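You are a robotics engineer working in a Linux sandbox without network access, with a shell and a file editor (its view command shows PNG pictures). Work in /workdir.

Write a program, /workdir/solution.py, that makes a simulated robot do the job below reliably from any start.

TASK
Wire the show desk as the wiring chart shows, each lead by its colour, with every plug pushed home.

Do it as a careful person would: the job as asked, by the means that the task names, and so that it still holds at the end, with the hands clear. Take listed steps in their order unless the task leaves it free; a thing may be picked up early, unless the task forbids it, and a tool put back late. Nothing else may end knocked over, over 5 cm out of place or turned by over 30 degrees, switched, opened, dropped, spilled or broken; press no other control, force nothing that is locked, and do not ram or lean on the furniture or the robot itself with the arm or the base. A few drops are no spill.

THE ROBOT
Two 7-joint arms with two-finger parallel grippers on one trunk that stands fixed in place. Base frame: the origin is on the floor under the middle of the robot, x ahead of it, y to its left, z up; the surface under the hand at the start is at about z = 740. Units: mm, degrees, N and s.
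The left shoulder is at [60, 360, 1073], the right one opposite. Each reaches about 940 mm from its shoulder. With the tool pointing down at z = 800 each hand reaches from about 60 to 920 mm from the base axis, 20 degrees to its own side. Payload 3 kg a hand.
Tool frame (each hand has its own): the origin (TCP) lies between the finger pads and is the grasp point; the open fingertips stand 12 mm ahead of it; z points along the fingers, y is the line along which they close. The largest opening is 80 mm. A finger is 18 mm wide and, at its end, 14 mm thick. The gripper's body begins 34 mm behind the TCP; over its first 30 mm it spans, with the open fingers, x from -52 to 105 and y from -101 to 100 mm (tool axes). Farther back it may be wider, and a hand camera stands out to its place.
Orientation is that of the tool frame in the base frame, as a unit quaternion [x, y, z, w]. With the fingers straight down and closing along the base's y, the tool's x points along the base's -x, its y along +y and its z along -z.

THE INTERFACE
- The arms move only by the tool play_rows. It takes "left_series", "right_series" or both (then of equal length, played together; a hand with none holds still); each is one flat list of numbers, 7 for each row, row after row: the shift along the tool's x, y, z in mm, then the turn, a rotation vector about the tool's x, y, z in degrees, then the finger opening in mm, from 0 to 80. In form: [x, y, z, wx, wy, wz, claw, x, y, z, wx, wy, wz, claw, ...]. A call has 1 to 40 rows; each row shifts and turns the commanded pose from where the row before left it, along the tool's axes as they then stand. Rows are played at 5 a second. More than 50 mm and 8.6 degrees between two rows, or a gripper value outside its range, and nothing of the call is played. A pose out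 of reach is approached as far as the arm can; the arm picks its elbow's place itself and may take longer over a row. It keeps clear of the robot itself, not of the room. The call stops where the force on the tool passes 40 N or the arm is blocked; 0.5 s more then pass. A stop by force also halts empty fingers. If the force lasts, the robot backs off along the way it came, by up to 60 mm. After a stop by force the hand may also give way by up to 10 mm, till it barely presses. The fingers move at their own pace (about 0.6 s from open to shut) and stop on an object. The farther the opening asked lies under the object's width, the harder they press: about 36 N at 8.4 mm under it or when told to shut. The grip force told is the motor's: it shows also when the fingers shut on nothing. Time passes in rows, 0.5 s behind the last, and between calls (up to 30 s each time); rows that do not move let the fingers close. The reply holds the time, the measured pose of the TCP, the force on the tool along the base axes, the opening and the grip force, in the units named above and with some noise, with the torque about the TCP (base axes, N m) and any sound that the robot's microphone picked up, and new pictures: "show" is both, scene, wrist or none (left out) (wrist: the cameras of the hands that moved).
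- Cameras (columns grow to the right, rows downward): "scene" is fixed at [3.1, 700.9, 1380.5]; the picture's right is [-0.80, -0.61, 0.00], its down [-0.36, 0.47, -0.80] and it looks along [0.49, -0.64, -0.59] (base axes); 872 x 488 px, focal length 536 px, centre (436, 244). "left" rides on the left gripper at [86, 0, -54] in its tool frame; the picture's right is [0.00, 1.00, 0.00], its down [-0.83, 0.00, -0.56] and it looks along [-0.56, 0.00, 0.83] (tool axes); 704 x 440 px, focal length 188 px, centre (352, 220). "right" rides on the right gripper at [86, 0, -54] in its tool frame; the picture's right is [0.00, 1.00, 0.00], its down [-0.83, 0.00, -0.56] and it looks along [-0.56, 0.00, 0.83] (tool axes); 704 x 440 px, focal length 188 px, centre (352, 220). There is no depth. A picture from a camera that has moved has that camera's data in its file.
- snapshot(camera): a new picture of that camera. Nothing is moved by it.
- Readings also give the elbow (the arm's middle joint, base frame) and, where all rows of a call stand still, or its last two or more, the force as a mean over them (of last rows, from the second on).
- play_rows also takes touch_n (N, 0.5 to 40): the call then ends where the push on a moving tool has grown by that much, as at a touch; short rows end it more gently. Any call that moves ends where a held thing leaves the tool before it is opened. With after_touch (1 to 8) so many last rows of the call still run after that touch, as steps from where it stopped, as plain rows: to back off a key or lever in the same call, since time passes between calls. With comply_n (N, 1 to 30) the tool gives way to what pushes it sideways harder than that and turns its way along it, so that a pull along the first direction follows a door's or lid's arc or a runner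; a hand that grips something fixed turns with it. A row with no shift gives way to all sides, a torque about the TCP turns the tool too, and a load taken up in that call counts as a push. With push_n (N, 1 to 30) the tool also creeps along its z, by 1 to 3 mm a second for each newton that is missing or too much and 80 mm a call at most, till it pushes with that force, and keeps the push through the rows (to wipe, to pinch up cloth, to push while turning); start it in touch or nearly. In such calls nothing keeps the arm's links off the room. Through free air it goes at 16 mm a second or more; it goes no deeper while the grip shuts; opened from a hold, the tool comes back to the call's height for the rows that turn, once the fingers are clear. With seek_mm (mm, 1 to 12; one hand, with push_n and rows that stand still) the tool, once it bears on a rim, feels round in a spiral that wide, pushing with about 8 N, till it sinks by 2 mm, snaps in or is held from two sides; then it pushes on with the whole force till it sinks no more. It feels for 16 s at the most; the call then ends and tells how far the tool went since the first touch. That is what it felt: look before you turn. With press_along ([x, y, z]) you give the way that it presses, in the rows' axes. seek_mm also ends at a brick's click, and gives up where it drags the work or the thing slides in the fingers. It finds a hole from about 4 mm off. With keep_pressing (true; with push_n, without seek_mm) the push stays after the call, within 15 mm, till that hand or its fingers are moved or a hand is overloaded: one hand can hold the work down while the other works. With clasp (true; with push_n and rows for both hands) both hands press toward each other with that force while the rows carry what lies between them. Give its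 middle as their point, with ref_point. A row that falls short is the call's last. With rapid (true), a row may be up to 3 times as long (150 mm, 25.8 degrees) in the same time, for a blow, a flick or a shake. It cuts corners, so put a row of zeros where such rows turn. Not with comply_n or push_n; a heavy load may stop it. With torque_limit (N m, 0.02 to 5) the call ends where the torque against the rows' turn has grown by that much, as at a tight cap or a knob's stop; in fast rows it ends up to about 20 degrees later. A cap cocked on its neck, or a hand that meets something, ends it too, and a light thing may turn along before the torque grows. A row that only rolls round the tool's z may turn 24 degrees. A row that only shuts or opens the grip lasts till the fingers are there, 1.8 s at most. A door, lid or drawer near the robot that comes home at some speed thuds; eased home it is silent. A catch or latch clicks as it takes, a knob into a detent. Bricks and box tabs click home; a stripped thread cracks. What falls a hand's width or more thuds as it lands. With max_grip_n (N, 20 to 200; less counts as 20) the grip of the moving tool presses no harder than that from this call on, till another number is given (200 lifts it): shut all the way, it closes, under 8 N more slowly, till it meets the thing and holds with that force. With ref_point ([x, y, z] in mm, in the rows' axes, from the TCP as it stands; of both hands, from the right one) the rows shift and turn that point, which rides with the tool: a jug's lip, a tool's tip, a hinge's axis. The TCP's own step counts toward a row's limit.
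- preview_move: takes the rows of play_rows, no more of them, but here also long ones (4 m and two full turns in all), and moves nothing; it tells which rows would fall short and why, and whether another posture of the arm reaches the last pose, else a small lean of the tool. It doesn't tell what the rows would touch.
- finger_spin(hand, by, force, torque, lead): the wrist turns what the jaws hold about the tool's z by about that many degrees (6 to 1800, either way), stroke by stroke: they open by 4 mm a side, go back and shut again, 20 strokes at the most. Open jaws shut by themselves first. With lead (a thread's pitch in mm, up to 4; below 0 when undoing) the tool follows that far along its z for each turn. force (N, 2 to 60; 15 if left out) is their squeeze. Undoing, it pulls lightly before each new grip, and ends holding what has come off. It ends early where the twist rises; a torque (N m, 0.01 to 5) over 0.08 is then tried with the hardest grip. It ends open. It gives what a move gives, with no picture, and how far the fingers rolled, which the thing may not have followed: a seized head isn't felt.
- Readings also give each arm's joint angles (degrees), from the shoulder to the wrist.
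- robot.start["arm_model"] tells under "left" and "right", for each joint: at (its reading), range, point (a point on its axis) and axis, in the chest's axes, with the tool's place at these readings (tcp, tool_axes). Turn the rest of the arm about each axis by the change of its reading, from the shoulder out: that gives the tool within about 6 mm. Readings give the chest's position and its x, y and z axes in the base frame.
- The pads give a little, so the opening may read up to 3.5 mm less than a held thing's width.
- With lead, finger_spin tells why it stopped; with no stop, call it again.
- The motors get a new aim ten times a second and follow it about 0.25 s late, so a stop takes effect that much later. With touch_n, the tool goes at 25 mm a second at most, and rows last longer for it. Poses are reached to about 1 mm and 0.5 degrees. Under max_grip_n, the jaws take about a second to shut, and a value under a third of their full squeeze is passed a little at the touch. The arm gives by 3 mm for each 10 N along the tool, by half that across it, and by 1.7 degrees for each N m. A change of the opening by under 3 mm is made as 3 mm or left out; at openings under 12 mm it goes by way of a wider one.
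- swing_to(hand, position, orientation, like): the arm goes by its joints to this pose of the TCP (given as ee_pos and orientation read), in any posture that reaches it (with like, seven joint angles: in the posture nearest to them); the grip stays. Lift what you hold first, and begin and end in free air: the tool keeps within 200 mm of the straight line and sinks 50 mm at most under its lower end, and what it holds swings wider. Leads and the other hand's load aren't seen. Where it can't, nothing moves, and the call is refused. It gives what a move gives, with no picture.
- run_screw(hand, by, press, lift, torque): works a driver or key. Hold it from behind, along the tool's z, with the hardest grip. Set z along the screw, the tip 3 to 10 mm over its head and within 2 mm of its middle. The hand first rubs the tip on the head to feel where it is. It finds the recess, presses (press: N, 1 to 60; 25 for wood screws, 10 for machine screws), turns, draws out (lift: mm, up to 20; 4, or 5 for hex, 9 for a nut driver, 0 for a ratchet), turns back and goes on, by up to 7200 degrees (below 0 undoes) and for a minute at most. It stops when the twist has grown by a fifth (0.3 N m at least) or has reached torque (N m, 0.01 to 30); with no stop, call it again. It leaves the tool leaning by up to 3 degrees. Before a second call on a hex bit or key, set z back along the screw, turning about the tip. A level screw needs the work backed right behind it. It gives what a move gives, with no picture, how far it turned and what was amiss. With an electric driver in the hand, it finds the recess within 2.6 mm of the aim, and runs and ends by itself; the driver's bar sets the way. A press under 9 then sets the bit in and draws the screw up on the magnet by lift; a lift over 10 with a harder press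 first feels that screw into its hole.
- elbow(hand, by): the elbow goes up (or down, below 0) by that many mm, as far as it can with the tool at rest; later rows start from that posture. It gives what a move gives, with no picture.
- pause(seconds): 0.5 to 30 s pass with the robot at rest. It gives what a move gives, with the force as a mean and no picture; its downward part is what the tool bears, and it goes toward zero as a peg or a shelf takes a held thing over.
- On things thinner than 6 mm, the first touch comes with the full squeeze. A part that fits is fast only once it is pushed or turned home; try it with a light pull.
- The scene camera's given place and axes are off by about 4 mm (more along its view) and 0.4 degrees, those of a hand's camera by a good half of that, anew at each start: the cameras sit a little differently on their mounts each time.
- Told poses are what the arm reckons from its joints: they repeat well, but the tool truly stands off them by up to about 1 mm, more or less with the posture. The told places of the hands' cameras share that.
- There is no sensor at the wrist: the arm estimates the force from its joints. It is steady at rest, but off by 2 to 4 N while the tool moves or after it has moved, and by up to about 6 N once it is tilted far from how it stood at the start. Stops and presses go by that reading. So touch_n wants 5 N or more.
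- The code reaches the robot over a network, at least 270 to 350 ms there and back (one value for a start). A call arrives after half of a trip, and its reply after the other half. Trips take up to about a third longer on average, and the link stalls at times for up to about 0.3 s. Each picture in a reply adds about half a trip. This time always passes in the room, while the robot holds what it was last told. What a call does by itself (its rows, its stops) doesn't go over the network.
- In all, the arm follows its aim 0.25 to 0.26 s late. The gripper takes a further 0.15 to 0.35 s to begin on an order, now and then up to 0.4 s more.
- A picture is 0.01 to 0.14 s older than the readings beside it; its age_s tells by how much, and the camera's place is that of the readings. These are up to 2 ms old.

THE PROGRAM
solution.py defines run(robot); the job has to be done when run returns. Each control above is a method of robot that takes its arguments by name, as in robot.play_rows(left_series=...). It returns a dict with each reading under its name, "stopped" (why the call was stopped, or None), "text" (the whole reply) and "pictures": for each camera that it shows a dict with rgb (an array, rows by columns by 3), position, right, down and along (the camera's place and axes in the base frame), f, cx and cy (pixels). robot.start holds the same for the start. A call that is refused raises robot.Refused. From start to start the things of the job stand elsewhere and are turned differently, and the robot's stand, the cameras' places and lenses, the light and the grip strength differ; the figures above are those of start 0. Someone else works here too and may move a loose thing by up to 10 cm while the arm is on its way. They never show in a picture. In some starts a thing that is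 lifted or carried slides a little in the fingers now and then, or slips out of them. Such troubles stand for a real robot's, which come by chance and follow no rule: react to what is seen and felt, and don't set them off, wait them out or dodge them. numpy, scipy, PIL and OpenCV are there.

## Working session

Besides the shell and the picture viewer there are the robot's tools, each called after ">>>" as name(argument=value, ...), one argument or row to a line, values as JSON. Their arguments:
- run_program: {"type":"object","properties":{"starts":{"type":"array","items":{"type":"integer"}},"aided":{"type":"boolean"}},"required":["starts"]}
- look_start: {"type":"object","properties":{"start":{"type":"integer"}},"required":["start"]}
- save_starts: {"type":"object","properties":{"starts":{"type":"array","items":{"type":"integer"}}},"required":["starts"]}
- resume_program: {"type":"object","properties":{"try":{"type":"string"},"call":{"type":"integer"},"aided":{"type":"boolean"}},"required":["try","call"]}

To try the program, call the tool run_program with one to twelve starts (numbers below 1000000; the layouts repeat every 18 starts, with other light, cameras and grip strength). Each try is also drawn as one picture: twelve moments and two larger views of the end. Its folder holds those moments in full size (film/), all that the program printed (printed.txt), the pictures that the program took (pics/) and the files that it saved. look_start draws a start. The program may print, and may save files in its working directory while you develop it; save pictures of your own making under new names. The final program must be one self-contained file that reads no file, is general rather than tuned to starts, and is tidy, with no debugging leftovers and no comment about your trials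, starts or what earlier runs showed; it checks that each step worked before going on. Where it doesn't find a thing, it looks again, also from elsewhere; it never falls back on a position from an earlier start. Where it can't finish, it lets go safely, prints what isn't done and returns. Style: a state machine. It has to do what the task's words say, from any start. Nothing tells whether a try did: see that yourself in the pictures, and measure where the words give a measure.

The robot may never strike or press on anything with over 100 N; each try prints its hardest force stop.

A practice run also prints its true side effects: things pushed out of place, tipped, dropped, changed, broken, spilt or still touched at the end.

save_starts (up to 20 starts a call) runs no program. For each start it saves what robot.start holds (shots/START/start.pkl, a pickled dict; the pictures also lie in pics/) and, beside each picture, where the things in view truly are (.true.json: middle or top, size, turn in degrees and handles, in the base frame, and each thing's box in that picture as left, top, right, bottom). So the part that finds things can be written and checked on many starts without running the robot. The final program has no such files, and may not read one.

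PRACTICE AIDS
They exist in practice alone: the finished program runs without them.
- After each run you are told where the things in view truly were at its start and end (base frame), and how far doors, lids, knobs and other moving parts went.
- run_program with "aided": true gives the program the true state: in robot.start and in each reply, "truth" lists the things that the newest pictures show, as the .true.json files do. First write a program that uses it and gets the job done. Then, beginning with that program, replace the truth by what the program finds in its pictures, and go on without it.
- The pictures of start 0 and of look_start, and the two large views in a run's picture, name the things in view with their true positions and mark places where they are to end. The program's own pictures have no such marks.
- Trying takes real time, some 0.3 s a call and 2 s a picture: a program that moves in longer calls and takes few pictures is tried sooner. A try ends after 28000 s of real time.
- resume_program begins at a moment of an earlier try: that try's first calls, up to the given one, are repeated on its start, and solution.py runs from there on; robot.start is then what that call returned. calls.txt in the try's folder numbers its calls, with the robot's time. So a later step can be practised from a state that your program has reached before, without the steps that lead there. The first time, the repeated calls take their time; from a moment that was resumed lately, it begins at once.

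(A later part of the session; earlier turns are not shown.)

```bash
cd /workdir && ls && wc -l src/* && cat build.sh && cat src/a_base.py src/b_view.py
```

```text
__pycache__
build.sh
cm.py
dbg_job.py
dbg_log.py
dev.py
exp_elbow.py
kin.py
lay.py
layouts.pkl
lg.sh
lg2.sh
lib0.py
mont.py
old
pics
runs
shots
solution.py
src
start0
sv.py
t1.py
t2.py
t3.py
t4.py
t5.py
t6.py
t_blk.py
t_drag.py
t_lay.py
t_m.py
t_plan.py
t_reg.py
t_tl.py
t_tr.py
util.py
v
  133 src/a_base.py
  123 src/b_view.py
  139 src/c_desk.py
  164 src/d_plug.py
  121 src/e_cords.py
  173 src/f_grasp.py
  126 src/g_order.py
  117 src/m_arm.py
  312 src/p_job.py
 1408 total
#!/bin/bash
cd /workdir
cat src/[a-y]_*.py > solution.py
if [ "$1" != final ]; then cat dbg_log.py dbg_job.py $2 >> solution.py; fi
python3 -m py_compile solution.py && wc -l solution.py
"""Wire the show desk as its chart shows.

The program finds the row of devices, reads the chart and measures the sockets.  Then it looks
over the leads, chooses the next plug so that no cord comes to lie on one that is still loose, and
pushes it home, till the pictures show every plug in its socket.

Lengths are in mm and angles in degrees.  Poses are in the desk frame: its origin lies on the table
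at the middle of the devices' fronts, with x into the panels, y to the left and z up.
"""
import itertools
from dataclasses import dataclass, field
from functools import cached_property

import cv2
import numpy as np
from scipy import ndimage
from scipy.optimize import least_squares
from scipy.spatial.transform import Rotation
from scipy.special import expit

TABLE_HEIGHT = 740.0
DEVICE_HEIGHT, SOCKET_HEIGHT = 60.0, 32.0
MIXER_PORTS, DEVICE_PORTS = 8, 6

BODY, BOOT = 28.0, 10.0             # lengths of a plug's body and of its strain relief
CORD_RADIUS, CORD_LENGTH = 2.2, 400.0


@dataclass(frozen=True)
class Kind:
    """A lead's colour (hue; None for black) and the shape of its plugs."""
    hue: float
    width: float
    height: float
    tip: float
    round: bool


KINDS = {
    'yellow': Kind(46.0, 21.0, 12.0, 9.0, False),
    'green': Kind(135.0, 16.0, 14.0, 13.0, False),
    'red': Kind(2.0, 15.0, 15.0, 30.0, True),
    'orange': Kind(25.0, 17.0, 11.0, 9.0, False),
    'black': Kind(None, 13.0, 13.0, 10.0, True),
    'blue': Kind(218.0, 21.0, 12.0, 9.0, False),
}
COLOURS = list(KINDS)


# ---------------------------------------------------------------------------------- geometry

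def turn(axes, *angles):
    return Rotation.from_euler(axes, [angles], degrees=True).as_matrix()[0]


def heading(yaw):
    yaw = np.radians(yaw)
    return np.stack([np.cos(yaw), np.sin(yaw), np.zeros_like(yaw)], axis=-1)


def bearing(vector):
    return np.degrees(np.arctan2(vector[1], vector[0]))


def wrap(angle, period=360.0):
    return (angle + period / 2) % period - period / 2


def box(xs, ys, zs):
    """All points with these x, y and z values."""
    return np.stack(np.meshgrid(xs, ys, zs, indexing='ij'), axis=-1).reshape(-1, 3).astype(float)


def outside(x, y, back, front, half_width):
    """How far points lie outside a rectangle along the x axis; below 0 within it."""
    along, across = np.maximum(back - x, x - front), np.abs(y) - half_width
    return np.hypot(np.maximum(along, 0), np.maximum(across, 0)) + np.minimum(np.maximum(along, across), 0)


@dataclass(eq=False)
class Pose:
    """A place and the axes that go with it."""
    p: np.ndarray
    R: np.ndarray

    def out(self, points):
        return np.asarray(points, float) @ self.R.T + self.p

    def into(self, points):
        return (np.asarray(points, float) - self.p) @ self.R

    def __matmul__(self, other):
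        return Pose(self.out(other.p), self.R @ other.R)

    def inverse(self):
        return Pose(-self.p @ self.R, self.R.T)

    def shifted(self, shift):
        return Pose(self.p + shift, self.R)

    def at_height(self, z):
        return Pose(np.array([self.p[0], self.p[1], z]), self.R)

    def nudged(self, change):
        """Shifted by change[:3] and turned by change[3:], both along its own axes."""
        change = np.asarray(change, float)
        return self @ Pose(change[:3], Rotation.from_rotvec(change[3:], degrees=True).as_matrix())

    @property
    def yaw(self):
        return bearing(self.R[:, 0])

    @property
    def pitch(self):
        """How far the x axis points upward."""
        return np.degrees(np.arcsin(np.clip(self.R[2, 0], -1, 1)))


def level(x, y, z, yaw=0.0):
    """The upright pose at this place that faces along yaw."""
    c, s, _ = heading(yaw)
    return Pose(np.array([x, y, z], float), np.array([[c, -s, 0.0], [s, c, 0.0], [0.0, 0.0, 1.0]]))


def tool_at(x, y, z, yaw=0.0, tilt=0.0):
    """Fingers down, camera behind them, facing along yaw; tilt swings the fingers forward."""
    c, s, _ = heading(tilt)
    return level(x, y, z, yaw) @ Pose(np.zeros(3), np.array([[-c, 0.0, s], [0.0, 1.0, 0.0], [-s, 0.0, -c]]))


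def facing(tool):
    return bearing(tool.R[:, 1]) - 90.0


# ---------------------------------------------------------------------------------- pictures

HUE_BANDS = {                       # lowest hue, highest hue, least chroma against the grey level
    'yellow': (36, 66, 0.30), 'green': (100, 170, 0.15), 'red': (-20, 13, 0.25),
    'orange': (13, 36, 0.40), 'blue': (195, 245, 0.22),
}


def pixel_values(image, pixels, beyond=0.0):
    """The image's values at these (column, row) places, between pixels too."""
    if image.ndim == 3:
        return np.stack([pixel_values(image[..., k], pixels, beyond) for k in range(3)], axis=-1)
    return ndimage.map_coordinates(image, [pixels[..., 1], pixels[..., 0]], np.float32, 1, cval=beyond)


def disc(size):
    return cv2.getStructuringElement(cv2.MORPH_ELLIPSE, (size, size))


class Paint:
    """Which pixels of a picture have which lead's colour, once its greys are made neutral."""

    def __init__(self, rgb, usable, span):
        """span: a width in pixels that no black thing of interest fills."""
        grey = rgb.mean(axis=2)
        plain = usable & (grey > 0.8 * np.median(grey[usable])) & (np.ptp(rgb, axis=2) < 0.3 * grey)
        white = np.median(rgb[plain if plain.sum() > 200 else usable], axis=0)
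        self.rgb = cv2.GaussianBlur((rgb / np.maximum(white, 1)).astype(np.float32), (0, 0), 0.6)
        self.grey = self.rgb.mean(axis=2)
        hue = cv2.cvtColor(self.rgb, cv2.COLOR_RGB2HSV)[..., 0]
        spread = np.ptp(self.rgb, axis=2)
        chroma = spread / np.clip(self.grey * 1.4, 0.5, 1.0)
        self.masks = {colour: ((hue - low) % 360 < high - low) & (chroma > least) & usable
                      for colour, (low, high, least) in HUE_BANDS.items()}
        self.hued = np.any(list(self.masks.values()), axis=0)
        ground = cv2.morphologyEx(np.minimum(self.grey, 1.15), cv2.MORPH_CLOSE, disc(int(span) | 1))
        self.masks['black'] = (self.grey < 0.6 * ground) & (spread < 0.13) & usable & ~self.hued
        self._strengths = {'black': -np.log(self.grey + 0.1) / 0.8}

    def foreign(self, colour):
        return self.hued & ~self.masks[colour]

    def strength(self, colour):
        """An image that is about 1 on this colour and 0 on the greys around it."""
        if colour not in self._strengths:
            mix = np.cos(np.radians(KINDS[colour].hue - np.array([0, 120, 240])))
            tint = self.rgb @ mix.astype(np.float32) / np.sqrt(self.grey + 0.05)
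            tint[self.foreign(colour)] = 0
            own = self.masks[colour]
            self._strengths[colour] = np.clip(tint / (np.median(tint[own]) if own.any() else 1.0), -0.2, 1.0)
        return self._strengths[colour]


class View:
    """A hand camera's picture, with the camera's pose corrected for the error of its mount."""

    def __init__(self, picture, frame, tool, gap, mount):
        self.rgb = np.asarray(picture['rgb'])[..., :3].astype(np.float32)
        self.grey = self.rgb.mean(axis=2)
        u, _, v = np.linalg.svd(np.column_stack([picture[k] for k in ('right', 'down', 'along')]))
        self.told = frame.inverse() @ Pose(np.asarray(picture['position'], float), u @ v)
        self.camera = self.told.nudged(mount)
        self.f = float(picture['f'])
        self.centre = np.array([picture['cx'], picture['cy']]) - 0.5
        self.tool, self.gap = tool, gap
        self.open = self._past_gripper()

    @cached_property
    def paint(self):
        return Paint(self.rgb, self.open, np.clip(45 * self.f / self.camera.p[2], 25, 75))

    def project(self, points, camera=None):
        q = (camera or self.camera).into(points)
        return self.centre + self.f * q[..., :2] / np.maximum(q[..., 2:], 1e-3)

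    def on_panel(self, pixel):
        """The point of the devices' fronts that shows at this pixel."""
        ray = self.camera.R @ [*(pixel - self.centre) / self.f, 1.0]
        return self.camera.p - ray * self.camera.p[0] / ray[0]

    def sample(self, image, points, beyond=0.0):
        return pixel_values(image, self.project(points), beyond)

    def sees(self, points):
        return self.sample(self.open, points) > 0.99

    def outline(self, points):
        """The convex outline of these points in the picture."""
        return cv2.convexHull(self.project(points).astype(np.float32))[:, 0]

    def stencil(self, *solids):
        """The pixels that these convex solids cover."""
        mask = np.zeros(self.grey.shape, np.uint8)
        for solid in solids:
            corners = np.clip(self.outline(solid), -4000, 4000)
            cv2.fillConvexPoly(mask, np.round(corners * 16).astype(np.int32), 1, shift=4)
        return mask.astype(bool)

    def _past_gripper(self):
        solids = [box([-25, 25], [-110, 110], [-60, -32])]
        for side in (-1, 1):
            inner = self.gap / 2 - 3
            pad = box([-12, 12], side * (inner + np.array([0, 20])), [-13, 15])
            root = box([-14, 14], side * (inner + np.array([6, 36])), [-40, -24])
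            solids += [pad, np.vstack([pad[pad[:, 2] < 0], root])]
        return ~self.stencil(*(self.tool.out(solid) for solid in solids))


def colour_share(views, colour, points, covered=0.0):
    """For each point, the share of the views that show this colour there.

    Another lead's colour, which may lie over it, counts as the share covered.
    """
    own = seen = 0.0
    for view in views:
        pixels = view.project(points)
        own = own + pixel_values(view.paint.masks[colour], pixels)
        if covered:
            own = own + covered * pixel_values(view.paint.foreign(colour), pixels)
        seen = seen + pixel_values(view.open, pixels)
    return own / np.maximum(seen, 1.0)
```

```bash
cd /workdir && cat src/c_desk.py src/d_plug.py
```

```text
# ---------------------------------------------------------------------------------- the devices

def find_row(views):
    """The desk frame, from the long edge between the devices' dark tops and their light fronts.

    None where no such edge shows.
    """
    along, depth = np.arange(-600.0, 601.0, 4.0), np.arange(330.0, 900.0, 2.0)
    grid = np.stack(np.broadcast_arrays(depth[:, None], along, DEVICE_HEIGHT), axis=-1)
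    logs = [np.where(view.open, np.log(view.grey + 8), np.nan) for view in views]
    best = (0.0, None, None, None)
    for yaw in np.arange(-30.0, 30.1, 1.0):
        points = grid @ turn('Z', yaw).T
        edge = np.zeros(grid.shape[:2])
        for view, log in zip(views, logs):
            light = view.sample(log, points, np.nan)
            front = np.roll(light, 2, axis=0)
            top = np.maximum(np.roll(light, -2, axis=0), np.roll(light, -4, axis=0))
            edge = np.maximum(edge, np.clip(np.nan_to_num(front - top) / 0.6, 0, 1) ** 2)
        score = edge[5:-5].sum(axis=1)
        k = int(score.argmax()) + 5
        if score.max() > best[0]:
            best = (score.max(), yaw, depth[k], edge[k - 2:k + 3].max(axis=0))
    score, yaw, front, edge = best
    if score < 70:
        return None
    runs, _ = ndimage.label(ndimage.binary_closing(ndimage.binary_opening(edge > 0.3, [1] * 4), [1] * 25))
    span = along[runs == np.bincount(runs[runs > 0]).argmax()]
    return level(0, 0, 0, yaw) @ level(front, (span[0] + span[-1]) / 2, 0)


def socket_marks(view):
    """The pixels at the middles of the dark sockets that this view shows on the light panels."""
    cell = 0.5
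    along = view.camera.p[1] + np.arange(230.0, -230.0, -cell)
    height = SOCKET_HEIGHT + np.arange(24.0, -24.0, -cell)
    points = np.stack(np.broadcast_arrays(0.0, along, height[:, None]), axis=-1)
    light = cv2.GaussianBlur(view.sample(view.grey, points), (0, 0), 1.0)
    seen = view.sees(points)
    panel = np.minimum(*(cv2.morphologyEx(light, cv2.MORPH_CLOSE, np.ones(size, np.uint8))
                         for size in ((29, 41), (1, 45))))
    dark = 1 - light / np.maximum(panel, 1)
    blobs, _ = ndimage.label(ndimage.binary_opening(dark > 0.25, disc(7)))
    marks = []
    for k, (rows, cols) in enumerate(ndimage.find_objects(blobs), 1):
        blob = blobs == k
        tall, wide = (rows.stop - rows.start) * cell, (cols.stop - cols.start) * cell
        if not (4 <= tall <= 14 and 5 <= wide <= 20 and blob[rows, cols].mean() > 0.65):
            continue
        near = ndimage.binary_dilation(blob, iterations=4)
        ring = ndimage.binary_dilation(near, iterations=5) & ~near
        if not seen[ring].all() or np.percentile(light[ring], 5) < 0.72 * np.median(light[ring]):
            continue
        weight = np.clip(dark / np.median(dark[blob]) - 0.25, 0, 0.5) * near
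        middle = np.tensordot(weight, points, 2) / weight.sum()
        if abs(middle[2] - SOCKET_HEIGHT) < 13:
            marks.append(view.project(middle))
    return marks


def measure_sockets(views):
    """Fits one camera's mount error and the line of sockets to views from several sides.

    Returns the mount error, the corrected desk frame and the sockets' y from left to right, or None.
    """
    mount = np.zeros(6)
    for _ in range(2):
        marks = []
        for view in views:
            view.camera = view.told.nudged(mount)
            marks += [(view.on_panel(pixel)[1], view, pixel) for pixel in socket_marks(view)]
        marks.sort(key=lambda mark: -mark[0])
        cuts = np.flatnonzero(np.diff([mark[0] for mark in marks]) < -14) + 1
        groups = [[marks[k] for k in group] for group in np.split(np.arange(len(marks)), cuts) if len(group) >= 2]
        if len(groups) < 5:
            return None

        def errors(x):
            cameras = {view: view.told.nudged(x[:6]) for view in views}
            points = level(x[6], 0, 0, x[7]).out(box([0], x[8:], [SOCKET_HEIGHT]))
            misses = [(view.project(point, cameras[view]) - pixel) / 0.4
                      for point, group in zip(points, groups) for _, view, pixel in group]
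            return np.concatenate([*misses, x[:3] / 5.0, x[3:6] / 0.3])

        first = [*mount, 0.0, 0.0, *(np.median([mark[0] for mark in group]) for group in groups)]
        fit = least_squares(errors, first, loss='soft_l1')
        mount = fit.x[:6]
    if np.median(np.abs(fit.fun[:-6])) > 2.0:
        return None
    return mount, level(fit.x[6], 0, 0, fit.x[7]), fit.x[8:]


def read_chart(view):
    """For each colour, the number of its port on the mixer and on the devices, from the left.

    None unless the whole chart shows.
    """
    along, rise = np.arange(340.0, -340.0, -1.0), np.arange(340.0, 0.0, -1.0)[:, None]
    easel = np.stack(np.broadcast_arrays(110 + 0.5 * rise, along, DEVICE_HEIGHT + 0.87 * rise), axis=-1)
    paint = Paint(view.sample(view.rgb, easel), view.sees(easel), 41)
    ends = []
    for colour in HUE_BANDS:
        parts, _ = ndimage.label(paint.masks[colour])
        strokes = []
        for k, (rows, _) in enumerate(ndimage.find_objects(parts), 1):
            part, tall = parts == k, rows.stop - rows.start
            if tall > 40 and part.sum() < 20 * tall:
                strokes.append([(np.flatnonzero(part[row]).mean(), row) for row in (rows.start, rows.stop - 1)])
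        ends += sorted(strokes, key=lambda stroke: stroke[0][1] - stroke[1][1])[:1]
    if len(ends) < 3:
        return None
    upper, lower = np.transpose(ends, (1, 0, 2))
    mixer, devices = read_ports(paint, upper, 1, MIXER_PORTS), read_ports(paint, lower, -1, DEVICE_PORTS)
    return mixer and devices and {colour: (mixer[colour], devices[colour]) for colour in COLOURS}


def read_ports(paint, ends, inward, count):
    """The number of the port at which each colour's line ends, along one row of the chart's ports."""
    ink = paint.rgb.min(axis=2)
    slope = np.median([(a[1] - b[1]) / (a[0] - b[0] + 1e-6) for a, b in itertools.combinations(ends, 2)])
    cols = np.arange(ink.shape[1], dtype=float)
    rows = slope * cols + np.median(ends[:, 1] - slope * ends[:, 0])
    light = np.min([pixel_values(ink, np.column_stack([cols, rows - inward * d])) for d in (0, 2)], axis=0)
    left, right = int(ends[:, 0].min()), int(ends[:, 0].max())
    runs, _ = ndimage.label(light < 0.6 * np.median(light[left:right + 1]))
    width = np.median(np.bincount(runs)[runs[ends[:, 0].astype(int)]])
    ports = [(run.start + run.stop) // 2 for run, in ndimage.find_objects(runs)
             if 0.7 * width < run.stop - run.start < 1.4 * width and left - 8 * width < run.start < right + 8 * width]
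    found = []
    for number, col in enumerate(ports):
        first, last = sorted(int(rows[col] + inward * width * d) for d in (0.65, 1.1))
        stub = np.s_[first:last + 1, max(col - 5, 0):col + 6]
        share = {colour: paint.masks[colour][stub].mean() for colour in COLOURS}
        colour = max(share, key=share.get)
        if share[colour] > 0.2:
            found.append((colour, number))
    return dict(found) if len(ports) == count and len(found) == len(dict(found)) == len(COLOURS) else None


# ---------------------------------------------------------------------------------- the plugs
# A plug's frame has its origin in the middle of the body, x toward the tip and z up.

ON_TABLE = np.array([6.0, 6.0, 2.0, 4.0, 3.0, 12.0])    # how far a fit may stray: shifts, turns
UNDER_HAND = np.array([4.0, 4.0, 0.3, 1.0, 1.0, 6.0])
IN_HAND = np.array([1.0, 0.4, 4.0, 1.0, 8.0, 1.5])
IN_SOCKET = np.array([6.0, 1.0, 1.0, 1.0, 2.0, 2.0])


def rod(radii_at):
    """The rims of a round solid along x, from pairs of x and radius."""
    angles = np.linspace(0, 2 * np.pi, 24, endpoint=False)
    return np.vstack([np.column_stack([np.full(24, x), r * np.cos(angles), r * np.sin(angles)])
                      for x, r in radii_at])


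def body_points(kind):
    if kind.round:
        r, x = kind.width / 2, BODY / 2
        return rod([(-x, r - 0.5), (0.5 - x, r), (x - 0.5, r), (x, r - 0.5)])
    half, bevel = np.array([BODY, kind.width, kind.height]) / 2, 1.3
    return np.vstack([box([-1, 1], [-1, 1], [-1, 1]) * (half - bevel * (1 - axis)) for axis in np.eye(3)])


def tip_points(kind):
    if kind.round:
        return rod([(BODY / 2, 3.2), (BODY / 2 + kind.tip, 3.2)])
    return box([BODY / 2, BODY / 2 + kind.tip], np.array([-1, 1]) * (kind.width / 2 - 2.5),
               np.array([-1, 1]) * (kind.height / 2 - 2.5))


BOOT_POINTS = rod([(-BODY / 2, 3.4), (-BODY / 2 - BOOT, 2.6)])


@dataclass(eq=False)
class Plug:
    colour: str
    pose: Pose
    match: float = 0.0              # the share of its outline that the pictures bear out

    @property
    def kind(self):
        return KINDS[self.colour]

    def top(self):
        """Points all over the top of the body, the boot and the tip."""
        kind, half = self.kind, BODY / 2
        across = np.linspace(-1, 1, 5)
        return self.pose.out(np.vstack([
            box(np.linspace(-half, half, 8), across * kind.width / 2, [kind.height / 2]),
            box(np.arange(-half - BOOT, half + kind.tip + 1, 3), across[::2] * 3.4, [3.4])]))


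def outline_edges(view, colour, pose, span):
    """Points on the outline of a plug at this pose, and where the picture has an edge near each.

    Returns the points in the plug's frame, the outline's normals, the edges' pixels and their
    weights, or None where too little of the outline shows.
    """
    kind, paint = KINDS[colour], view.paint
    body = body_points(kind)
    corners = view.project(pose.out(body)).astype(np.float32)
    hull = cv2.convexHull(corners, returnPoints=False)[:, 0]
    if not 15 < cv2.arcLength(corners[hull], True) < 900:
        return None
    points, normals = [], []
    for a, b in zip(hull, np.roll(hull, -1)):
        du, dv = corners[b] - corners[a]
        length = np.hypot(du, dv)
        count = max(int(round(length / 1.5)), int(length > 0.7))
        points += [body[a] + (body[b] - body[a]) * (k + 0.5) / count for k in range(count)]
        normals += [np.array([dv, -du]) / (length + 1e-9)] * count
    points, normals = np.array(points), np.array(normals)
    pixels = view.project(pose.out(points))
    covers = [view.outline(pose.out(BOOT_POINTS))]
    if colour == 'black':
        covers.append(view.outline(pose.out(tip_points(kind))))
    free = np.array([all(cv2.pointPolygonTest(cover, tuple(map(float, pixel)), True) < -1.5 for cover in covers)
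                     for pixel in pixels + normals])
    hidden = ~view.open | paint.foreign(colour)
    free &= pixel_values(hidden, pixels + 1.5 * normals, 1.0) + pixel_values(hidden, pixels - normals, 1.0) < 0.2
    if free.sum() < 8:
        return None
    points, normals, pixels = points[free], normals[free], pixels[free]
    steps = np.arange(-span - 1, span + 1.01, 0.25)
    profile = pixel_values(paint.strength(colour), pixels[:, None] + steps[:, None] * normals[:, None])
    drop, steps = profile[:, :-8] - profile[:, 8:], steps[4:-4]
    peak = (drop * (1 - 0.3 * (steps / span) ** 2)).argmax(axis=1)
    height = drop[np.arange(len(peak)), peak]
    near = np.clip(drop - 0.7 * height[:, None], 0, None) * (np.abs(steps - steps[peak][:, None]) < 1.6)
    edges = pixels + normals * ((near @ steps) / (near.sum(axis=1) + 1e-9))[:, None]
    return points, normals, edges, np.clip(height / 0.3, 0, 1) * (height > 0.1)


def fit_plug(views, colour, guess, freedom, reach=5.0):
    """Moves a plug from the guessed pose till its outline lies on the pictures' edges."""
    change, match = np.zeros(7), 0.0      # the pose's change, and the outline's swell in pixels
    freedom = np.append(freedom, 0.4)
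    for span in (reach, reach, 3.0, 2.0, 2.0):
        found = [(view, outline_edges(view, colour, guess.nudged(change[:6]), span)) for view in views]
        found = [(view, *edges) for view, edges in found if edges]
        if not found:
            return Plug(colour, guess)
        weight = np.concatenate([edges[-1] for edges in found])

        def misses(x):
            pose = guess.nudged(x[:6])
            return x[6] + np.concatenate([((view.project(pose.out(points)) - edges) * normals).sum(axis=1)
                                          for view, points, normals, edges, _ in found])

        change = least_squares(lambda x: np.concatenate([misses(x) * weight / 0.7, x / freedom]),
                               change, loss='soft_l1', xtol=1e-3, ftol=1e-3, max_nfev=8).x
        match = np.mean(weight * (np.abs(misses(change)) < 1.0))
    return Plug(colour, guess.nudged(change[:6]), match)


def body_share(views, plug):
    """How much of the plug's body shows its colour."""
    inside = box(np.linspace(-11, 11, 7), np.linspace(-1, 1, 3) * (plug.kind.width / 2 - 3), [0])
    return colour_share(views, plug.colour, plug.pose.out(inside), 0.5).mean()


def tail_share(views, plug):
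    """How well the pictures show a cord of the plug's colour behind it and none ahead of it."""
    steps = np.arange(3.0, 28.0, 2.0)
    bends = np.arange(-4, 5)[:, None] * 2.0 * (np.clip(steps - BOOT, 0, None) / 18) ** 1.5
    line = np.stack(np.broadcast_arrays(BODY / 2 + steps, bends, -steps / 12), axis=-1)
    behind, ahead = (colour_share(views, plug.colour, plug.pose.out(line * [way, 1, 1]), 0.5).mean(axis=1).max()
                     for way in (-1, 1))
    return behind - 0.5 * ahead


def plug_template(kind, yaw, cell):
    """Weights for a map seen from above that favour a body with a cord behind it and nothing around it."""
    steps = np.arange(-40.0, 41.0, cell)
    x, y, _ = level(0, 0, 0, yaw).into(box(steps, steps, [0])).T
    parts = ((1.0, outside(x, y, -12, 12, kind.width / 2 - 2)),
             (-0.6, outside(x, np.abs(y) - kind.width / 2 - 4, -12, 12, 0)),
             (0.5, outside(x, y, -37, -17, 0)), (-0.3, outside(x, y, 17, 21, 0)))
    parts = [(weight, np.clip(1 - distance / cell, 0, 1)) for weight, distance in parts]
    return sum(weight * part / part.sum() for weight, part in parts).reshape(len(steps), -1)


def find_plugs(views, colour, area):
    """The loose plugs of this colour in this area of the table, best first."""
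    kind, yaws = KINDS[colour], np.arange(0, 360, 6)
    points = area.grid(kind.height / 2)
    share = colour_share(views, colour, points)
    scores = np.array([cv2.filter2D(share, -1, plug_template(kind, yaw, area.cell)) for yaw in yaws])
    score = scores.max(axis=0)
    peaks = np.argwhere((score > 0.65) & (score == ndimage.maximum_filter(score, int(18 / area.cell))))
    plugs = []
    for row, col in sorted(peaks, key=lambda peak: -score[tuple(peak)])[:7]:
        plug = fit_plug(views, colour, level(*points[row, col], yaws[scores[:, row, col].argmax()]), ON_TABLE)
        reverse = Plug(colour, plug.pose.nudged([0, 0, 0, 0, 0, 180]), plug.match)
        plug = max(plug, reverse, key=lambda way: tail_share(views, way))
        if (plug.match > 0.55 and kind.height / 2 - 3 < plug.pose.p[2] < 24 and plug.pose.p[0] < -10
                and body_share(views, plug) > 0.6 and tail_share(views, plug) > 0.2):
            plugs.append(plug)
    plugs.sort(key=lambda plug: -plug.match)
    return [plug for k, plug in enumerate(plugs)
            if all(outside(*better.pose.into(plug.pose.p)[:2], -BODY, BODY, 0) > 8 for better in plugs[:k])]
```

```bash
cd /workdir && cat src/e_cords.py src/f_grasp.py src/g_order.py
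```

```text
# ---------------------------------------------------------------------------------- the cords

class Area:
    """The part of the table before the devices that one arm looks after, as a grid."""
    cell = 2.0

    def __init__(self, side):
        self.xs = np.arange(-330.0, -7.0, self.cell)
        self.ys = np.arange(-340.0, 340.0, self.cell) + 220.0 * side

    def grid(self, z):
        return np.stack(np.broadcast_arrays(self.xs[:, None], self.ys, z), axis=-1)

    def cells(self, points):
        """The (column, row) places of these points in the grid."""
        return (points[..., [1, 0]] - [self.ys[0], self.xs[0]]) / self.cell


def without_specks(mask):
    parts, _ = ndimage.label(ndimage.binary_dilation(mask, iterations=2))
    return mask & (np.bincount(parts.ravel(), mask.ravel()) >= 8)[parts]


class Cords:
    """Where each lead lies or hangs: the points in space that all views leave to its colour."""

    def __init__(self, views, area):
        self.area = area
        heights = np.arange(CORD_RADIUS, SOCKET_HEIGHT + 12, 3.0)[:, None, None]
        space = np.stack([area.grid(z) for z in heights.ravel()])
        codes = [self._codes(view, space) for view in views]
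        possible = np.all(codes, axis=0)
        needed = np.where((heights == CORD_RADIUS) & (area.xs[:, None] < -240), 1, 2)
        self.points, self.maps = {}, {}
        for bit, colour in enumerate(COLOURS):
            filled = possible & (sum(code >> bit & 1 for code in codes) >= needed)
            flat = filled[0]
            aloft = filled & (ndimage.distance_transform_edt(~flat) * area.cell > 3 + 0.4 * heights)
            count = aloft.sum(axis=0)
            height = np.where(count, (aloft * heights).sum(axis=0) / np.maximum(count, 1), CORD_RADIUS)
            self.maps[colour] = without_specks(flat | (count >= (1 if colour == 'black' else 2)))
            self.points[colour] = area.grid(height)[self.maps[colour]]

    @staticmethod
    def _codes(view, points):
        """One bit for each colour that the view shows at a point, and all bits where it can't see."""
        light = view.paint.rgb.max(axis=2)
        dark_line = view.open & (light < 0.62 * cv2.morphologyEx(light, cv2.MORPH_CLOSE, disc(9)))
        masks = {**view.paint.masks, 'black': view.paint.masks['black'] | dark_line}
        image = np.where(view.open, 0, 128).astype(np.uint8)
        for bit, colour in enumerate(COLOURS):
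            image |= cv2.dilate(masks[colour].astype(np.uint8), disc(3)) << bit
        pixels = view.project(points)
        return ndimage.map_coordinates(image, [pixels[..., 1], pixels[..., 0]], order=0, cval=128)

    def trace(self, plug, length):
        """Follows the cord from this plug's boot; returns poses 5 mm apart that face along it."""
        ridge = ndimage.gaussian_filter(self.maps[plug.colour].astype(np.float32), 1.0)
        covered = np.any(list(self.maps.values()), axis=0)
        gain = np.maximum(np.minimum(ridge / 0.3, 1) + 0.5 * ridge, 0.5 * covered) - 0.5
        bends = np.arange(-32.0, 33.0, 8.0)
        paths = np.array([[[*plug.pose.out([-BODY / 2 - BOOT, 0, 0])[:2], plug.pose.yaw + 180]]])
        scores, best = np.zeros(1), (0.0, [])
        for _ in range(int(length / 5)):
            steps = (paths[:, -1:] + box([0], [0], bends)).reshape(-1, 3)
            steps += 5 * heading(steps[:, 2])
            totals = (scores[:, None] - (bends / 45) ** 2).ravel() + pixel_values(gain, self.area.cells(steps))
            order = np.argsort(-totals)
            _, distinct = np.unique(np.round(steps[order] / [2, 2, 16]), axis=0, return_index=True)
            keep = order[np.sort(distinct)[:80]]
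            paths, scores = np.hstack([paths[keep // len(bends)], steps[keep, None]]), totals[keep]
            if scores[0] > best[0]:
                best = (scores[0], paths[0, 1:])
        return [level(x, y, 0, yaw) for x, y, yaw in best[1]]

    def far_end(self, plug):
        """A guess at the plug at the other end of this one's cord; None if little of the cord shows."""
        path = self.trace(plug, CORD_LENGTH + BOOT + BODY)
        if len(path) < 20:
            return None
        return Plug(plug.colour, path[-1].nudged([-BODY / 2, 0, plug.kind.height / 2, 0, 0, 0]))

    def drop_shadows(self, plugs):
        """Shadows look black, too: puts the cord that runs from these plugs in place of the black points."""
        dark, cord = self.points['black'], [np.zeros((0, 3))]
        for path in filter(None, (self.trace(plug, CORD_LENGTH) for plug in plugs)):
            near = np.array([np.hypot(*(dark - step.p)[:, :2].T) < 3 for step in path])
            seen = np.flatnonzero(near.any(axis=1))
            if len(seen):
                heights = np.interp(range(len(path)), seen, [dark[near[k], 2].mean() for k in seen])
                cord += [step.out(box([0], [-2.5, 2.5], [z])) for step, z in zip(path, heights)]
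        self.points['black'] = np.vstack(cord)

    def around(self, plug, tail=30.0):
        """For each colour, its points without this plug itself and the first stretch of its cord."""
        kind, half = plug.kind, BODY / 2
        own = self.points[plug.colour]
        x, y, _ = plug.pose.into(own).T
        keep = outside(x, y, -half - BOOT, half, kind.width / 2) > 7
        for step in self.trace(plug, tail):
            keep &= np.hypot(*(own - step.p)[:, :2].T) > 7
        return {**self.points, plug.colour: own[keep]}


def guess_cord(first, second, bend_y):
    """The likely run of a cord between two plug poses: a V with its bend at this y.

    Returns its points, and how unsure each is.
    """
    a, b = (pose.out([[-BODY / 2 - BOOT, 0, 0], [-BODY / 2 - BOOT - 10, 0, 0]]) for pose in (first, second))
    bends = box(min(a[1, 0], b[1, 0]) - np.arange(0.0, 220.0, 4.0), [bend_y], [0])
    lengths = np.linalg.norm(bends - a[1], axis=1) + np.linalg.norm(bends - b[1], axis=1)
    corners = np.vstack([a, bends[np.abs(lengths - CORD_LENGTH).argmin()], b[::-1]])
    run = np.append(0, np.cumsum(np.linalg.norm(np.diff(corners, axis=0), axis=1)))
    along = np.linspace(0, run[-1], 81)
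    points = np.column_stack([np.interp(along, run, corners[:, k]) for k in range(3)])
    sag = np.maximum(first.p[2] - 0.3 * along, second.p[2] - 0.3 * along[::-1])
    points[:, 2] = np.maximum(sag, CORD_RADIUS)
    return points, 2.0 + 0.06 * np.minimum(along, along[::-1])


# ---------------------------------------------------------------------------------- grasps

PAD, FINGER, FINGERTIP = 9.0, 14.0, 12.0    # a finger's half width, its thickness, its end past the TCP
TILT, GRIP_BACK = 8.0, 3.0                  # the usual grasp: the TCP lies this far behind a body's middle
ON_THE_TABLE, OVER_A_CORD = 1.2, 5.4        # heights of the fingertips
CORD_GAP = 12.0                             # the opening for a cord

NOTHING = np.zeros((0, 3))
HAND_POINTS = np.vstack([
    box([-21, 21], np.linspace(-102, 102, 35), [-34]),
    box([-26, 26], np.linspace(-102, 102, 35), [-50, -90]),
    box([-52], [-30, 0, 30], [-47, -80]),
    box([70, 105], [-16, 16], [-35, -50]),
])


@dataclass
class Grasp:
    tool: Pose
    gap: float
    cost: float = 0.0
    path: tuple = ()                # for a tug: the tool's poses as it draws the cord along


def reach_down(point, yaw, tilt=TILT, tips=ON_THE_TABLE):
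    """The tool over this point, with its fingertips at the height tips."""
    c, s, _ = heading(tilt)
    return tool_at(point[0], point[1], tips + FINGERTIP * c + PAD * abs(s), yaw, tilt)


def usual_grasp(plug):
    return reach_down(plug.pose.out([-GRIP_BACK, 0, 0]), plug.pose.yaw)


def hand_room(tool, gap):
    """The least distance of the hand from the devices and from what stands on them or out of them."""
    fingers = tool.out(box([-PAD, PAD], np.array([-1, 1]) * (gap / 2 + FINGER), [-8, FINGERTIP]))
    x, _, z = tool.out(HAND_POINTS).T
    steps = ((-BODY - BOOT, SOCKET_HEIGHT + 5), (0.0, DEVICE_HEIGHT + 3), (42.0, DEVICE_HEIGHT + 100))
    return min(-fingers[:, 0].max(), *(np.maximum(front - x, z - top).min() for front, top in steps))


def finger_room(tool, gap, points, thickness=FINGER):
    """How far these points stay from the fingers and the space between them, all the way down."""
    x, y, z = level(*tool.out([0, 0, FINGERTIP]), facing(tool)).into(points).T
    z = z + PAD * abs(tool.R[2, 0])
    slant = np.clip(z, 0, None) * np.tan(np.radians(tool.pitch))
    room = outside(x, y, np.minimum(slant, 0) - PAD, np.maximum(slant, 0) + PAD,
                   gap / 2 + thickness + np.clip(z - 22, 0, 17))
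    return room[z > -CORD_RADIUS - 0.5].min(initial=np.inf)


def within(points, place, distance):
    """Those of the points that lie this near to the place, seen from above."""
    return points[np.hypot(*(points - place)[:, :2].T) < distance]


def over_plug(plug, points):
    """How far each point lies outside the plug's body and tip, seen from above."""
    x, y, _ = plug.pose.into(points).T
    return np.minimum(outside(x, y, -BODY / 2, BODY / 2, plug.kind.width / 2),
                      outside(x, y, 0, BODY / 2 + plug.kind.tip, 3.5))


def hindrance(plug, points, blur=2.0):
    """How likely things at these points are to bar the fingers from this plug, from 0 to 1."""
    x, y, _ = plug.pose.into(points).T
    beside = expit(-outside(x, y, -BODY / 2, 7, plug.kind.width / 2 + 20) / blur)
    over = expit(-(over_plug(plug, points) + 1) / blur)
    return np.maximum(over, beside * np.where(points[:, 2] > 8, 1.0, 0.3)).max(initial=0.0)


def plan_grasp(arm, plug, cords=NOTHING, solids=NOTHING):
    """The best way to take this plug and nothing else, clear of the cords and solids; or None."""
    kind = plug.kind
    cords, solids = within(cords, plug.pose.p, 70), within(solids, plug.pose.p, 70)
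    if (over_plug(plug, cords[cords[:, 2] > plug.pose.p[2] - 2]) < -1).any():
        return None
    shallow = 0.4 if kind.round else 0.3
    choices = ([(skew, abs(skew) / 60) for skew in range(-30, 31, 6)],
               [(TILT, 0.0), (12.0, 0.05), (16.0, 0.12), (0.0, 0.15), (-20.0, 0.6)],
               [(GRIP_BACK, 0.0), (7.0, 0.1), (0.0, 0.1)],
               # the fingertips may stay above a cord that lies flat, or press down one that hangs
               [((ON_THE_TABLE, FINGER), 0.0), ((OVER_A_CORD, FINGER), shallow), ((OVER_A_CORD, 2.0), shallow + 0.2)],
               [(9.0, 0.0), (5.5, 0.08)])
    options = sorted((sum(cost for _, cost in option), *(value for value, _ in option))
                     for option in itertools.product(*choices))
    for cost, skew, tilt, back, (tips, thickness), slack in options:
        if cost > 0.8:
            break
        c, s, _ = heading(abs(skew))
        gap = (kind.width + 2 * PAD * s) / c + slack
        tips = max(tips, plug.pose.p[2] - kind.height / 2)
        tool = reach_down(plug.pose.out([-back, 0, 0]), plug.pose.yaw + skew, tilt, tips)
        if (finger_room(tool, gap, cords, thickness) > 0.5 and finger_room(tool, gap, solids) > 2
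                and hand_room(tool, gap) > 4 and arm.reaches(tool)):
            return Grasp(tool, gap, cost)
    return None


def cord_holds(end, cords, solids):
    """The grasps in which the fingers could take this end's cord, each with the cord's length from there to the plug."""
    boot, half = BODY / 2 + BOOT, CORD_LENGTH / 2
    near = [end.pose.nudged([-boot - 2, 0, 0, 0, 0, 0]), *cords.trace(end.plug, half + 10)]
    far = cords.trace(end.partner.plug, half - 10) if end.partner.plug else []
    spots = [(spot, boot + 5 * k) for k, spot in enumerate(near)]
    spots += [(spot, boot + CORD_LENGTH - 5 * k) for k, spot in enumerate(far, 1)]
    own = np.array([[*spot.p[:2], CORD_RADIUS, length] for spot, length in spots])
    others = np.vstack([points for colour, points in cords.points.items() if colour != end.colour])
    solids = np.vstack([solids, end.plug.top()])
    for spot, length in spots[::2]:
        close = within(np.vstack([others, own[np.abs(own[:, 3] - length) > 40, :3]]), spot.p, 60)
        flat, holds = close[close[:, 2] < 8], []
        for skew in (0, -18, 18, -36, 36):
            tool, gap = reach_down(spot.p, wrap(spot.yaw + skew, 180.0)), CORD_GAP + abs(skew) / 2.7
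            if length < CORD_LENGTH - 80 and hand_room(tool, gap) > 5 and finger_room(tool, gap, solids) > 2:
                risk = (0.6 * (finger_room(tool, gap, close) < 0.5) + 0.7 * (finger_room(tool, gap, flat) < -0.5)
                        + 1.0 * (finger_room(tool, gap, close, 1.0) < 0))
                holds.append(Grasp(tool, gap, risk + abs(skew) / 200 + 0.5 * len(within(end.tugged, spot.p, 12))))
        if holds:
            yield min(holds, key=lambda hold: hold.cost), length


def drawn_along(plug, spot, length, angle, distance):
    """How the hand and the plug move when the cord is drawn from a spot, at an angle to the line from the plug.

    Returns a pair of motions for each quarter of the way.  The plug trails like a cart, once the
    cord is taut.
    """
    link = (spot - plug.pose.p)[:2]
    span, way = np.linalg.norm(link), heading(bearing(link) + angle)
    motions = []
    for gone in np.linspace(0, distance, 5)[1:]:
        taut = max(gone - 0.8 * max(length - span, 0), 0)
        swing = angle - 2 * np.degrees(np.arctan(np.tan(np.radians(angle) / 2) * np.exp(-taut / span)))
        motions.append([level(*spot + along * way, swing) @ level(*-spot) for along in (gone, taut)])
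    return motions


def plan_tug(end, cords, solids):
    """How to draw a plug that can't be gripped to a free place by its cord; or None."""
    arm, plug = end.arm, end.plug
    others = within(np.vstack([*cords.around(plug, 170).values(), solids]), plug.pose.p, 220)
    aloft = np.vstack([points[points[:, 2] > 12] for points in cords.points.values()])
    options = []
    for hold, length in cord_holds(end, cords, solids):
        widest = 160 if length < 50 else 80         # close behind the plug, the cord is stiff enough to push
        for angle, distance in itertools.product(range(-widest, widest + 1, 20), (35, 55, 80, 110, 150)):
            motions = drawn_along(plug, hold.tool.p, length, angle, distance)
            hand, drawn = motions[-1][0].out(hold.tool.p), Plug(plug.colour, motions[-1][1] @ plug.pose)
            slack = CORD_LENGTH + 2 * (BODY / 2 + BOOT) - length - np.linalg.norm(hand - end.partner.pose.p)
            moved = np.linalg.norm(drawn.pose.p - plug.pose.p)
            if hand[0] > -280 and abs(hand[1]) < 470 and slack > 25 and moved > 20 and drawn.pose.p[0] < -60:
                cost = hold.cost + distance / 800 + length / 600 + (drawn.pose.yaw / 110) ** 2
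                cost += 0.7 * hindrance(drawn, within(others, drawn.pose.p, 70), 5.0)
                options.append((cost + 0.5 * (hand_room(usual_grasp(drawn), 30) < 12), hold, motions))
    best = None
    for cost, hold, motions in sorted(options, key=lambda option: option[0]):
        if best and cost > best.cost:
            break
        for tilt, about in itertools.product((TILT, -10.0, -25.0), (0, 180)):
            tool = reach_down(hold.tool.p, facing(hold.tool) + about, tilt)
            path = tuple((hand @ tool).shifted([0, 0, 7.0]) for hand, _ in motions)
            if all(arm.reaches(pose) and hand_room(pose, hold.gap) > 5 and finger_room(pose, CORD_GAP, solids) > 2
                   for pose in (tool, *path)):
                cost += 0.3 * any(finger_room(pose, 5.0, aloft) < 0 for pose in path)
                cost += 0.05 * sum((over_plug(Plug(plug.colour, motion @ plug.pose), others) < 0).any()
                                   for _, motion in motions)
                if best is None or cost < best.cost:
                    best = Grasp(tool, hold.gap, cost, path)
                break
    return best

# ---------------------------------------------------------------------------------- the order

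@dataclass(eq=False)
class End:
    """A socket that the chart wants filled, and the plug that is meant for it."""
    colour: str
    name: str
    arm: 'Arm'
    y: float
    plug: Plug = None               # as last seen
    partner: 'End' = None
    home: bool = False
    tries: int = 0
    doubted: bool = False           # the last close look didn't bear the survey out
    missed: bool = False            # the last grasp failed
    tugged: np.ndarray = field(default_factory=NOTHING.copy)    # where its cord has been taken

    @property
    def seat(self):
        """The pose of a plug that is home."""
        return level(-BODY / 2, self.y, SOCKET_HEIGHT)

    @property
    def pose(self):
        return self.plug.pose if self.plug else self.seat

    @property
    def in_socket(self):
        return self.plug is not None and np.linalg.norm(self.plug.pose.p - self.seat.p) < 12

    def dragged(self):
        """The likely pose of this end's plug once its partner has gone home first."""
        side = np.sign(self.partner.y - self.y)
        forward, sideways, _ = self.partner.seat.p - self.partner.pose.p
        push = forward * np.clip(0.25 - side * sideways / 300, 0.03, 0.7)
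        swing = np.clip(0.2 * side * sideways + 0.4 * max(forward - 70, 0), 0, 60)
        return level(*self.pose.p + [push, -0.6 * side * push, 0], self.pose.yaw - side * swing)


class Planner:
    """Weighs the orders in which the loose plugs could go in by how many get covered or dragged on the way."""

    def __init__(self, ends, loose, cords):
        self.ends, self.loose, self.cords = ends, loose, cords
        self.around = {end: cords[end.arm].around(end.plug) for end in loose}
        self.grasps = {end: plan_grasp(end.arm, end.plug, np.vstack(list(self.around[end].values())), self.solids(end))
                       if end.plug.match else None for end in loose}

    def solids(self, end):
        """The points of all plugs but this end's, with the first stretch of cord of those in sockets."""
        others = [other for other in self.ends if other.plug and other is not end]
        stub = box(-BODY / 2 - BOOT - np.arange(4, 21, 4), [-3, 3], [0])
        return np.vstack([NOTHING, *(other.plug.top() for other in others),
                          *(other.pose.out(stub) for other in others if other.in_socket)])

    def bend(self, end, poses):
        """The y of a lead's bend once its ends are at these poses."""
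        pair = (end, end.partner)
        points = self.cords[end.arm].points[end.colour]
        if all(poses[e].p[2] == SOCKET_HEIGHT or e.home for e in pair) or not len(points):
            return np.mean([poses[e].p[1] for e in pair])
        far = sum(np.linalg.norm(points - e.pose.p, axis=1) for e in pair)
        y = points[np.abs(far - min(far.max(), CORD_LENGTH + 30)).argmin(), 1]
        for e in pair:
            forward, sideways, _ = poses[e].p - e.pose.p
            y += 0.5 * sideways + 0.3 * forward * np.sign(e.y - e.partner.y)
        return y

    def risks(self, colour, seated):
        """How much this lead hinders each loose plug, once these of its ends have gone home."""
        pair = [end for end in self.ends if end.colour == colour]
        poses = {end: end.seat if end in seated else end.dragged() if seated and not end.home else end.pose
                 for end in pair}
        tops = {end: Plug(colour, poses[end]).top() for end in pair}
        if seated:
            cord, blur = guess_cord(*poses.values(), self.bend(pair[0], poses))
        risks = []
        for end in self.loose:
            plug = Plug(end.colour, poses.get(end, end.pose))
            if seated:
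                far = np.linalg.norm(cord - plug.pose.p, axis=1) > 70 if end in pair else slice(None)
                risk = hindrance(plug, cord[far], blur[far])
            else:
                risk = hindrance(plug, self.around[end][colour])
            risk = max(risk, hindrance(plug, np.vstack([tops[other] for other in pair if other is not end])))
            if end in pair and end not in seated:
                grasp = plan_grasp(end.arm, plug)
                risk += (grasp.cost if grasp else 1.0) + (plug.pose.p[0] - end.pose.p[0]) / 100
            risks.append(risk)
        return np.array(risks)

    def costs(self):
        """For each loose end, the cost of the best order that begins with it."""
        sets, bits = np.arange(1 << len(self.loose)), np.arange(len(self.loose))[:, None]
        done = sets >> bits & 1
        step = np.zeros(done.shape)
        for colour in COLOURS:
            own = [k for k, end in enumerate(self.loose) if end.colour == colour]
            for state in itertools.product((0, 1), repeat=len(own)):
                seated = [self.loose[k] for k, flag in zip(own, state) if flag]
                step[:, (done[own].T == state).all(axis=1)] += self.risks(colour, seated)[:, None]
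        step[:, 0] = [grasp.cost if grasp else 1.0 for grasp in self.grasps.values()]
        step = np.minimum(step, 1.0) * (1 + 0.05 * done.sum(axis=0))
        for k, other in enumerate(self.loose):
            # A lead with one end in is easily dragged by its neighbours, and a plug near the panels under them.
            half = done[self.loose.index(other.partner)] if other.partner in self.loose else other.partner.home
            harm = (0.6 * half + 0.15 * np.exp(min(other.pose.p[0] + 40, 0) / 30)) * (1 - done[k])
            step[[end.arm is other.arm and end.colour != other.colour for end in self.loose]] += harm
        to_go = np.zeros(len(sets))
        for _ in self.loose:
            total = np.where(done, np.inf, step + to_go[sets | 1 << bits])
            to_go = np.append(total.min(axis=0)[:-1], 0.0)
        return dict(zip(self.loose, total[:, 0]))

    def ranking(self, arm):
        """The loose ends, best first.  The arm that is at work goes on where it is all the same."""
        costs = self.costs() if self.loose else {}
        return sorted(costs, key=lambda end: (not end.in_socket, costs[end] + 0.05 * (end.arm is not arm) + 0.1 * end.tries))

    def free_spot(self, end, place):
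        """A pose on the table near this place where this end's plug can be laid down and gripped again."""
        points = np.vstack([self.solids(end), *(points for colour, points in self.around[end].items() if colour != end.colour)])
        spots = [level(x, place[1] + y, end.plug.kind.height / 2) for x in range(-70, -171, -25) for y in range(-100, 101, 20)]
        return min(spots, key=lambda spot: hindrance(Plug(end.colour, spot), points) + np.linalg.norm(spot.p - place) / 500
                   + (np.linalg.norm(spot.p - end.partner.pose.p) > 0.8 * CORD_LENGTH))
```

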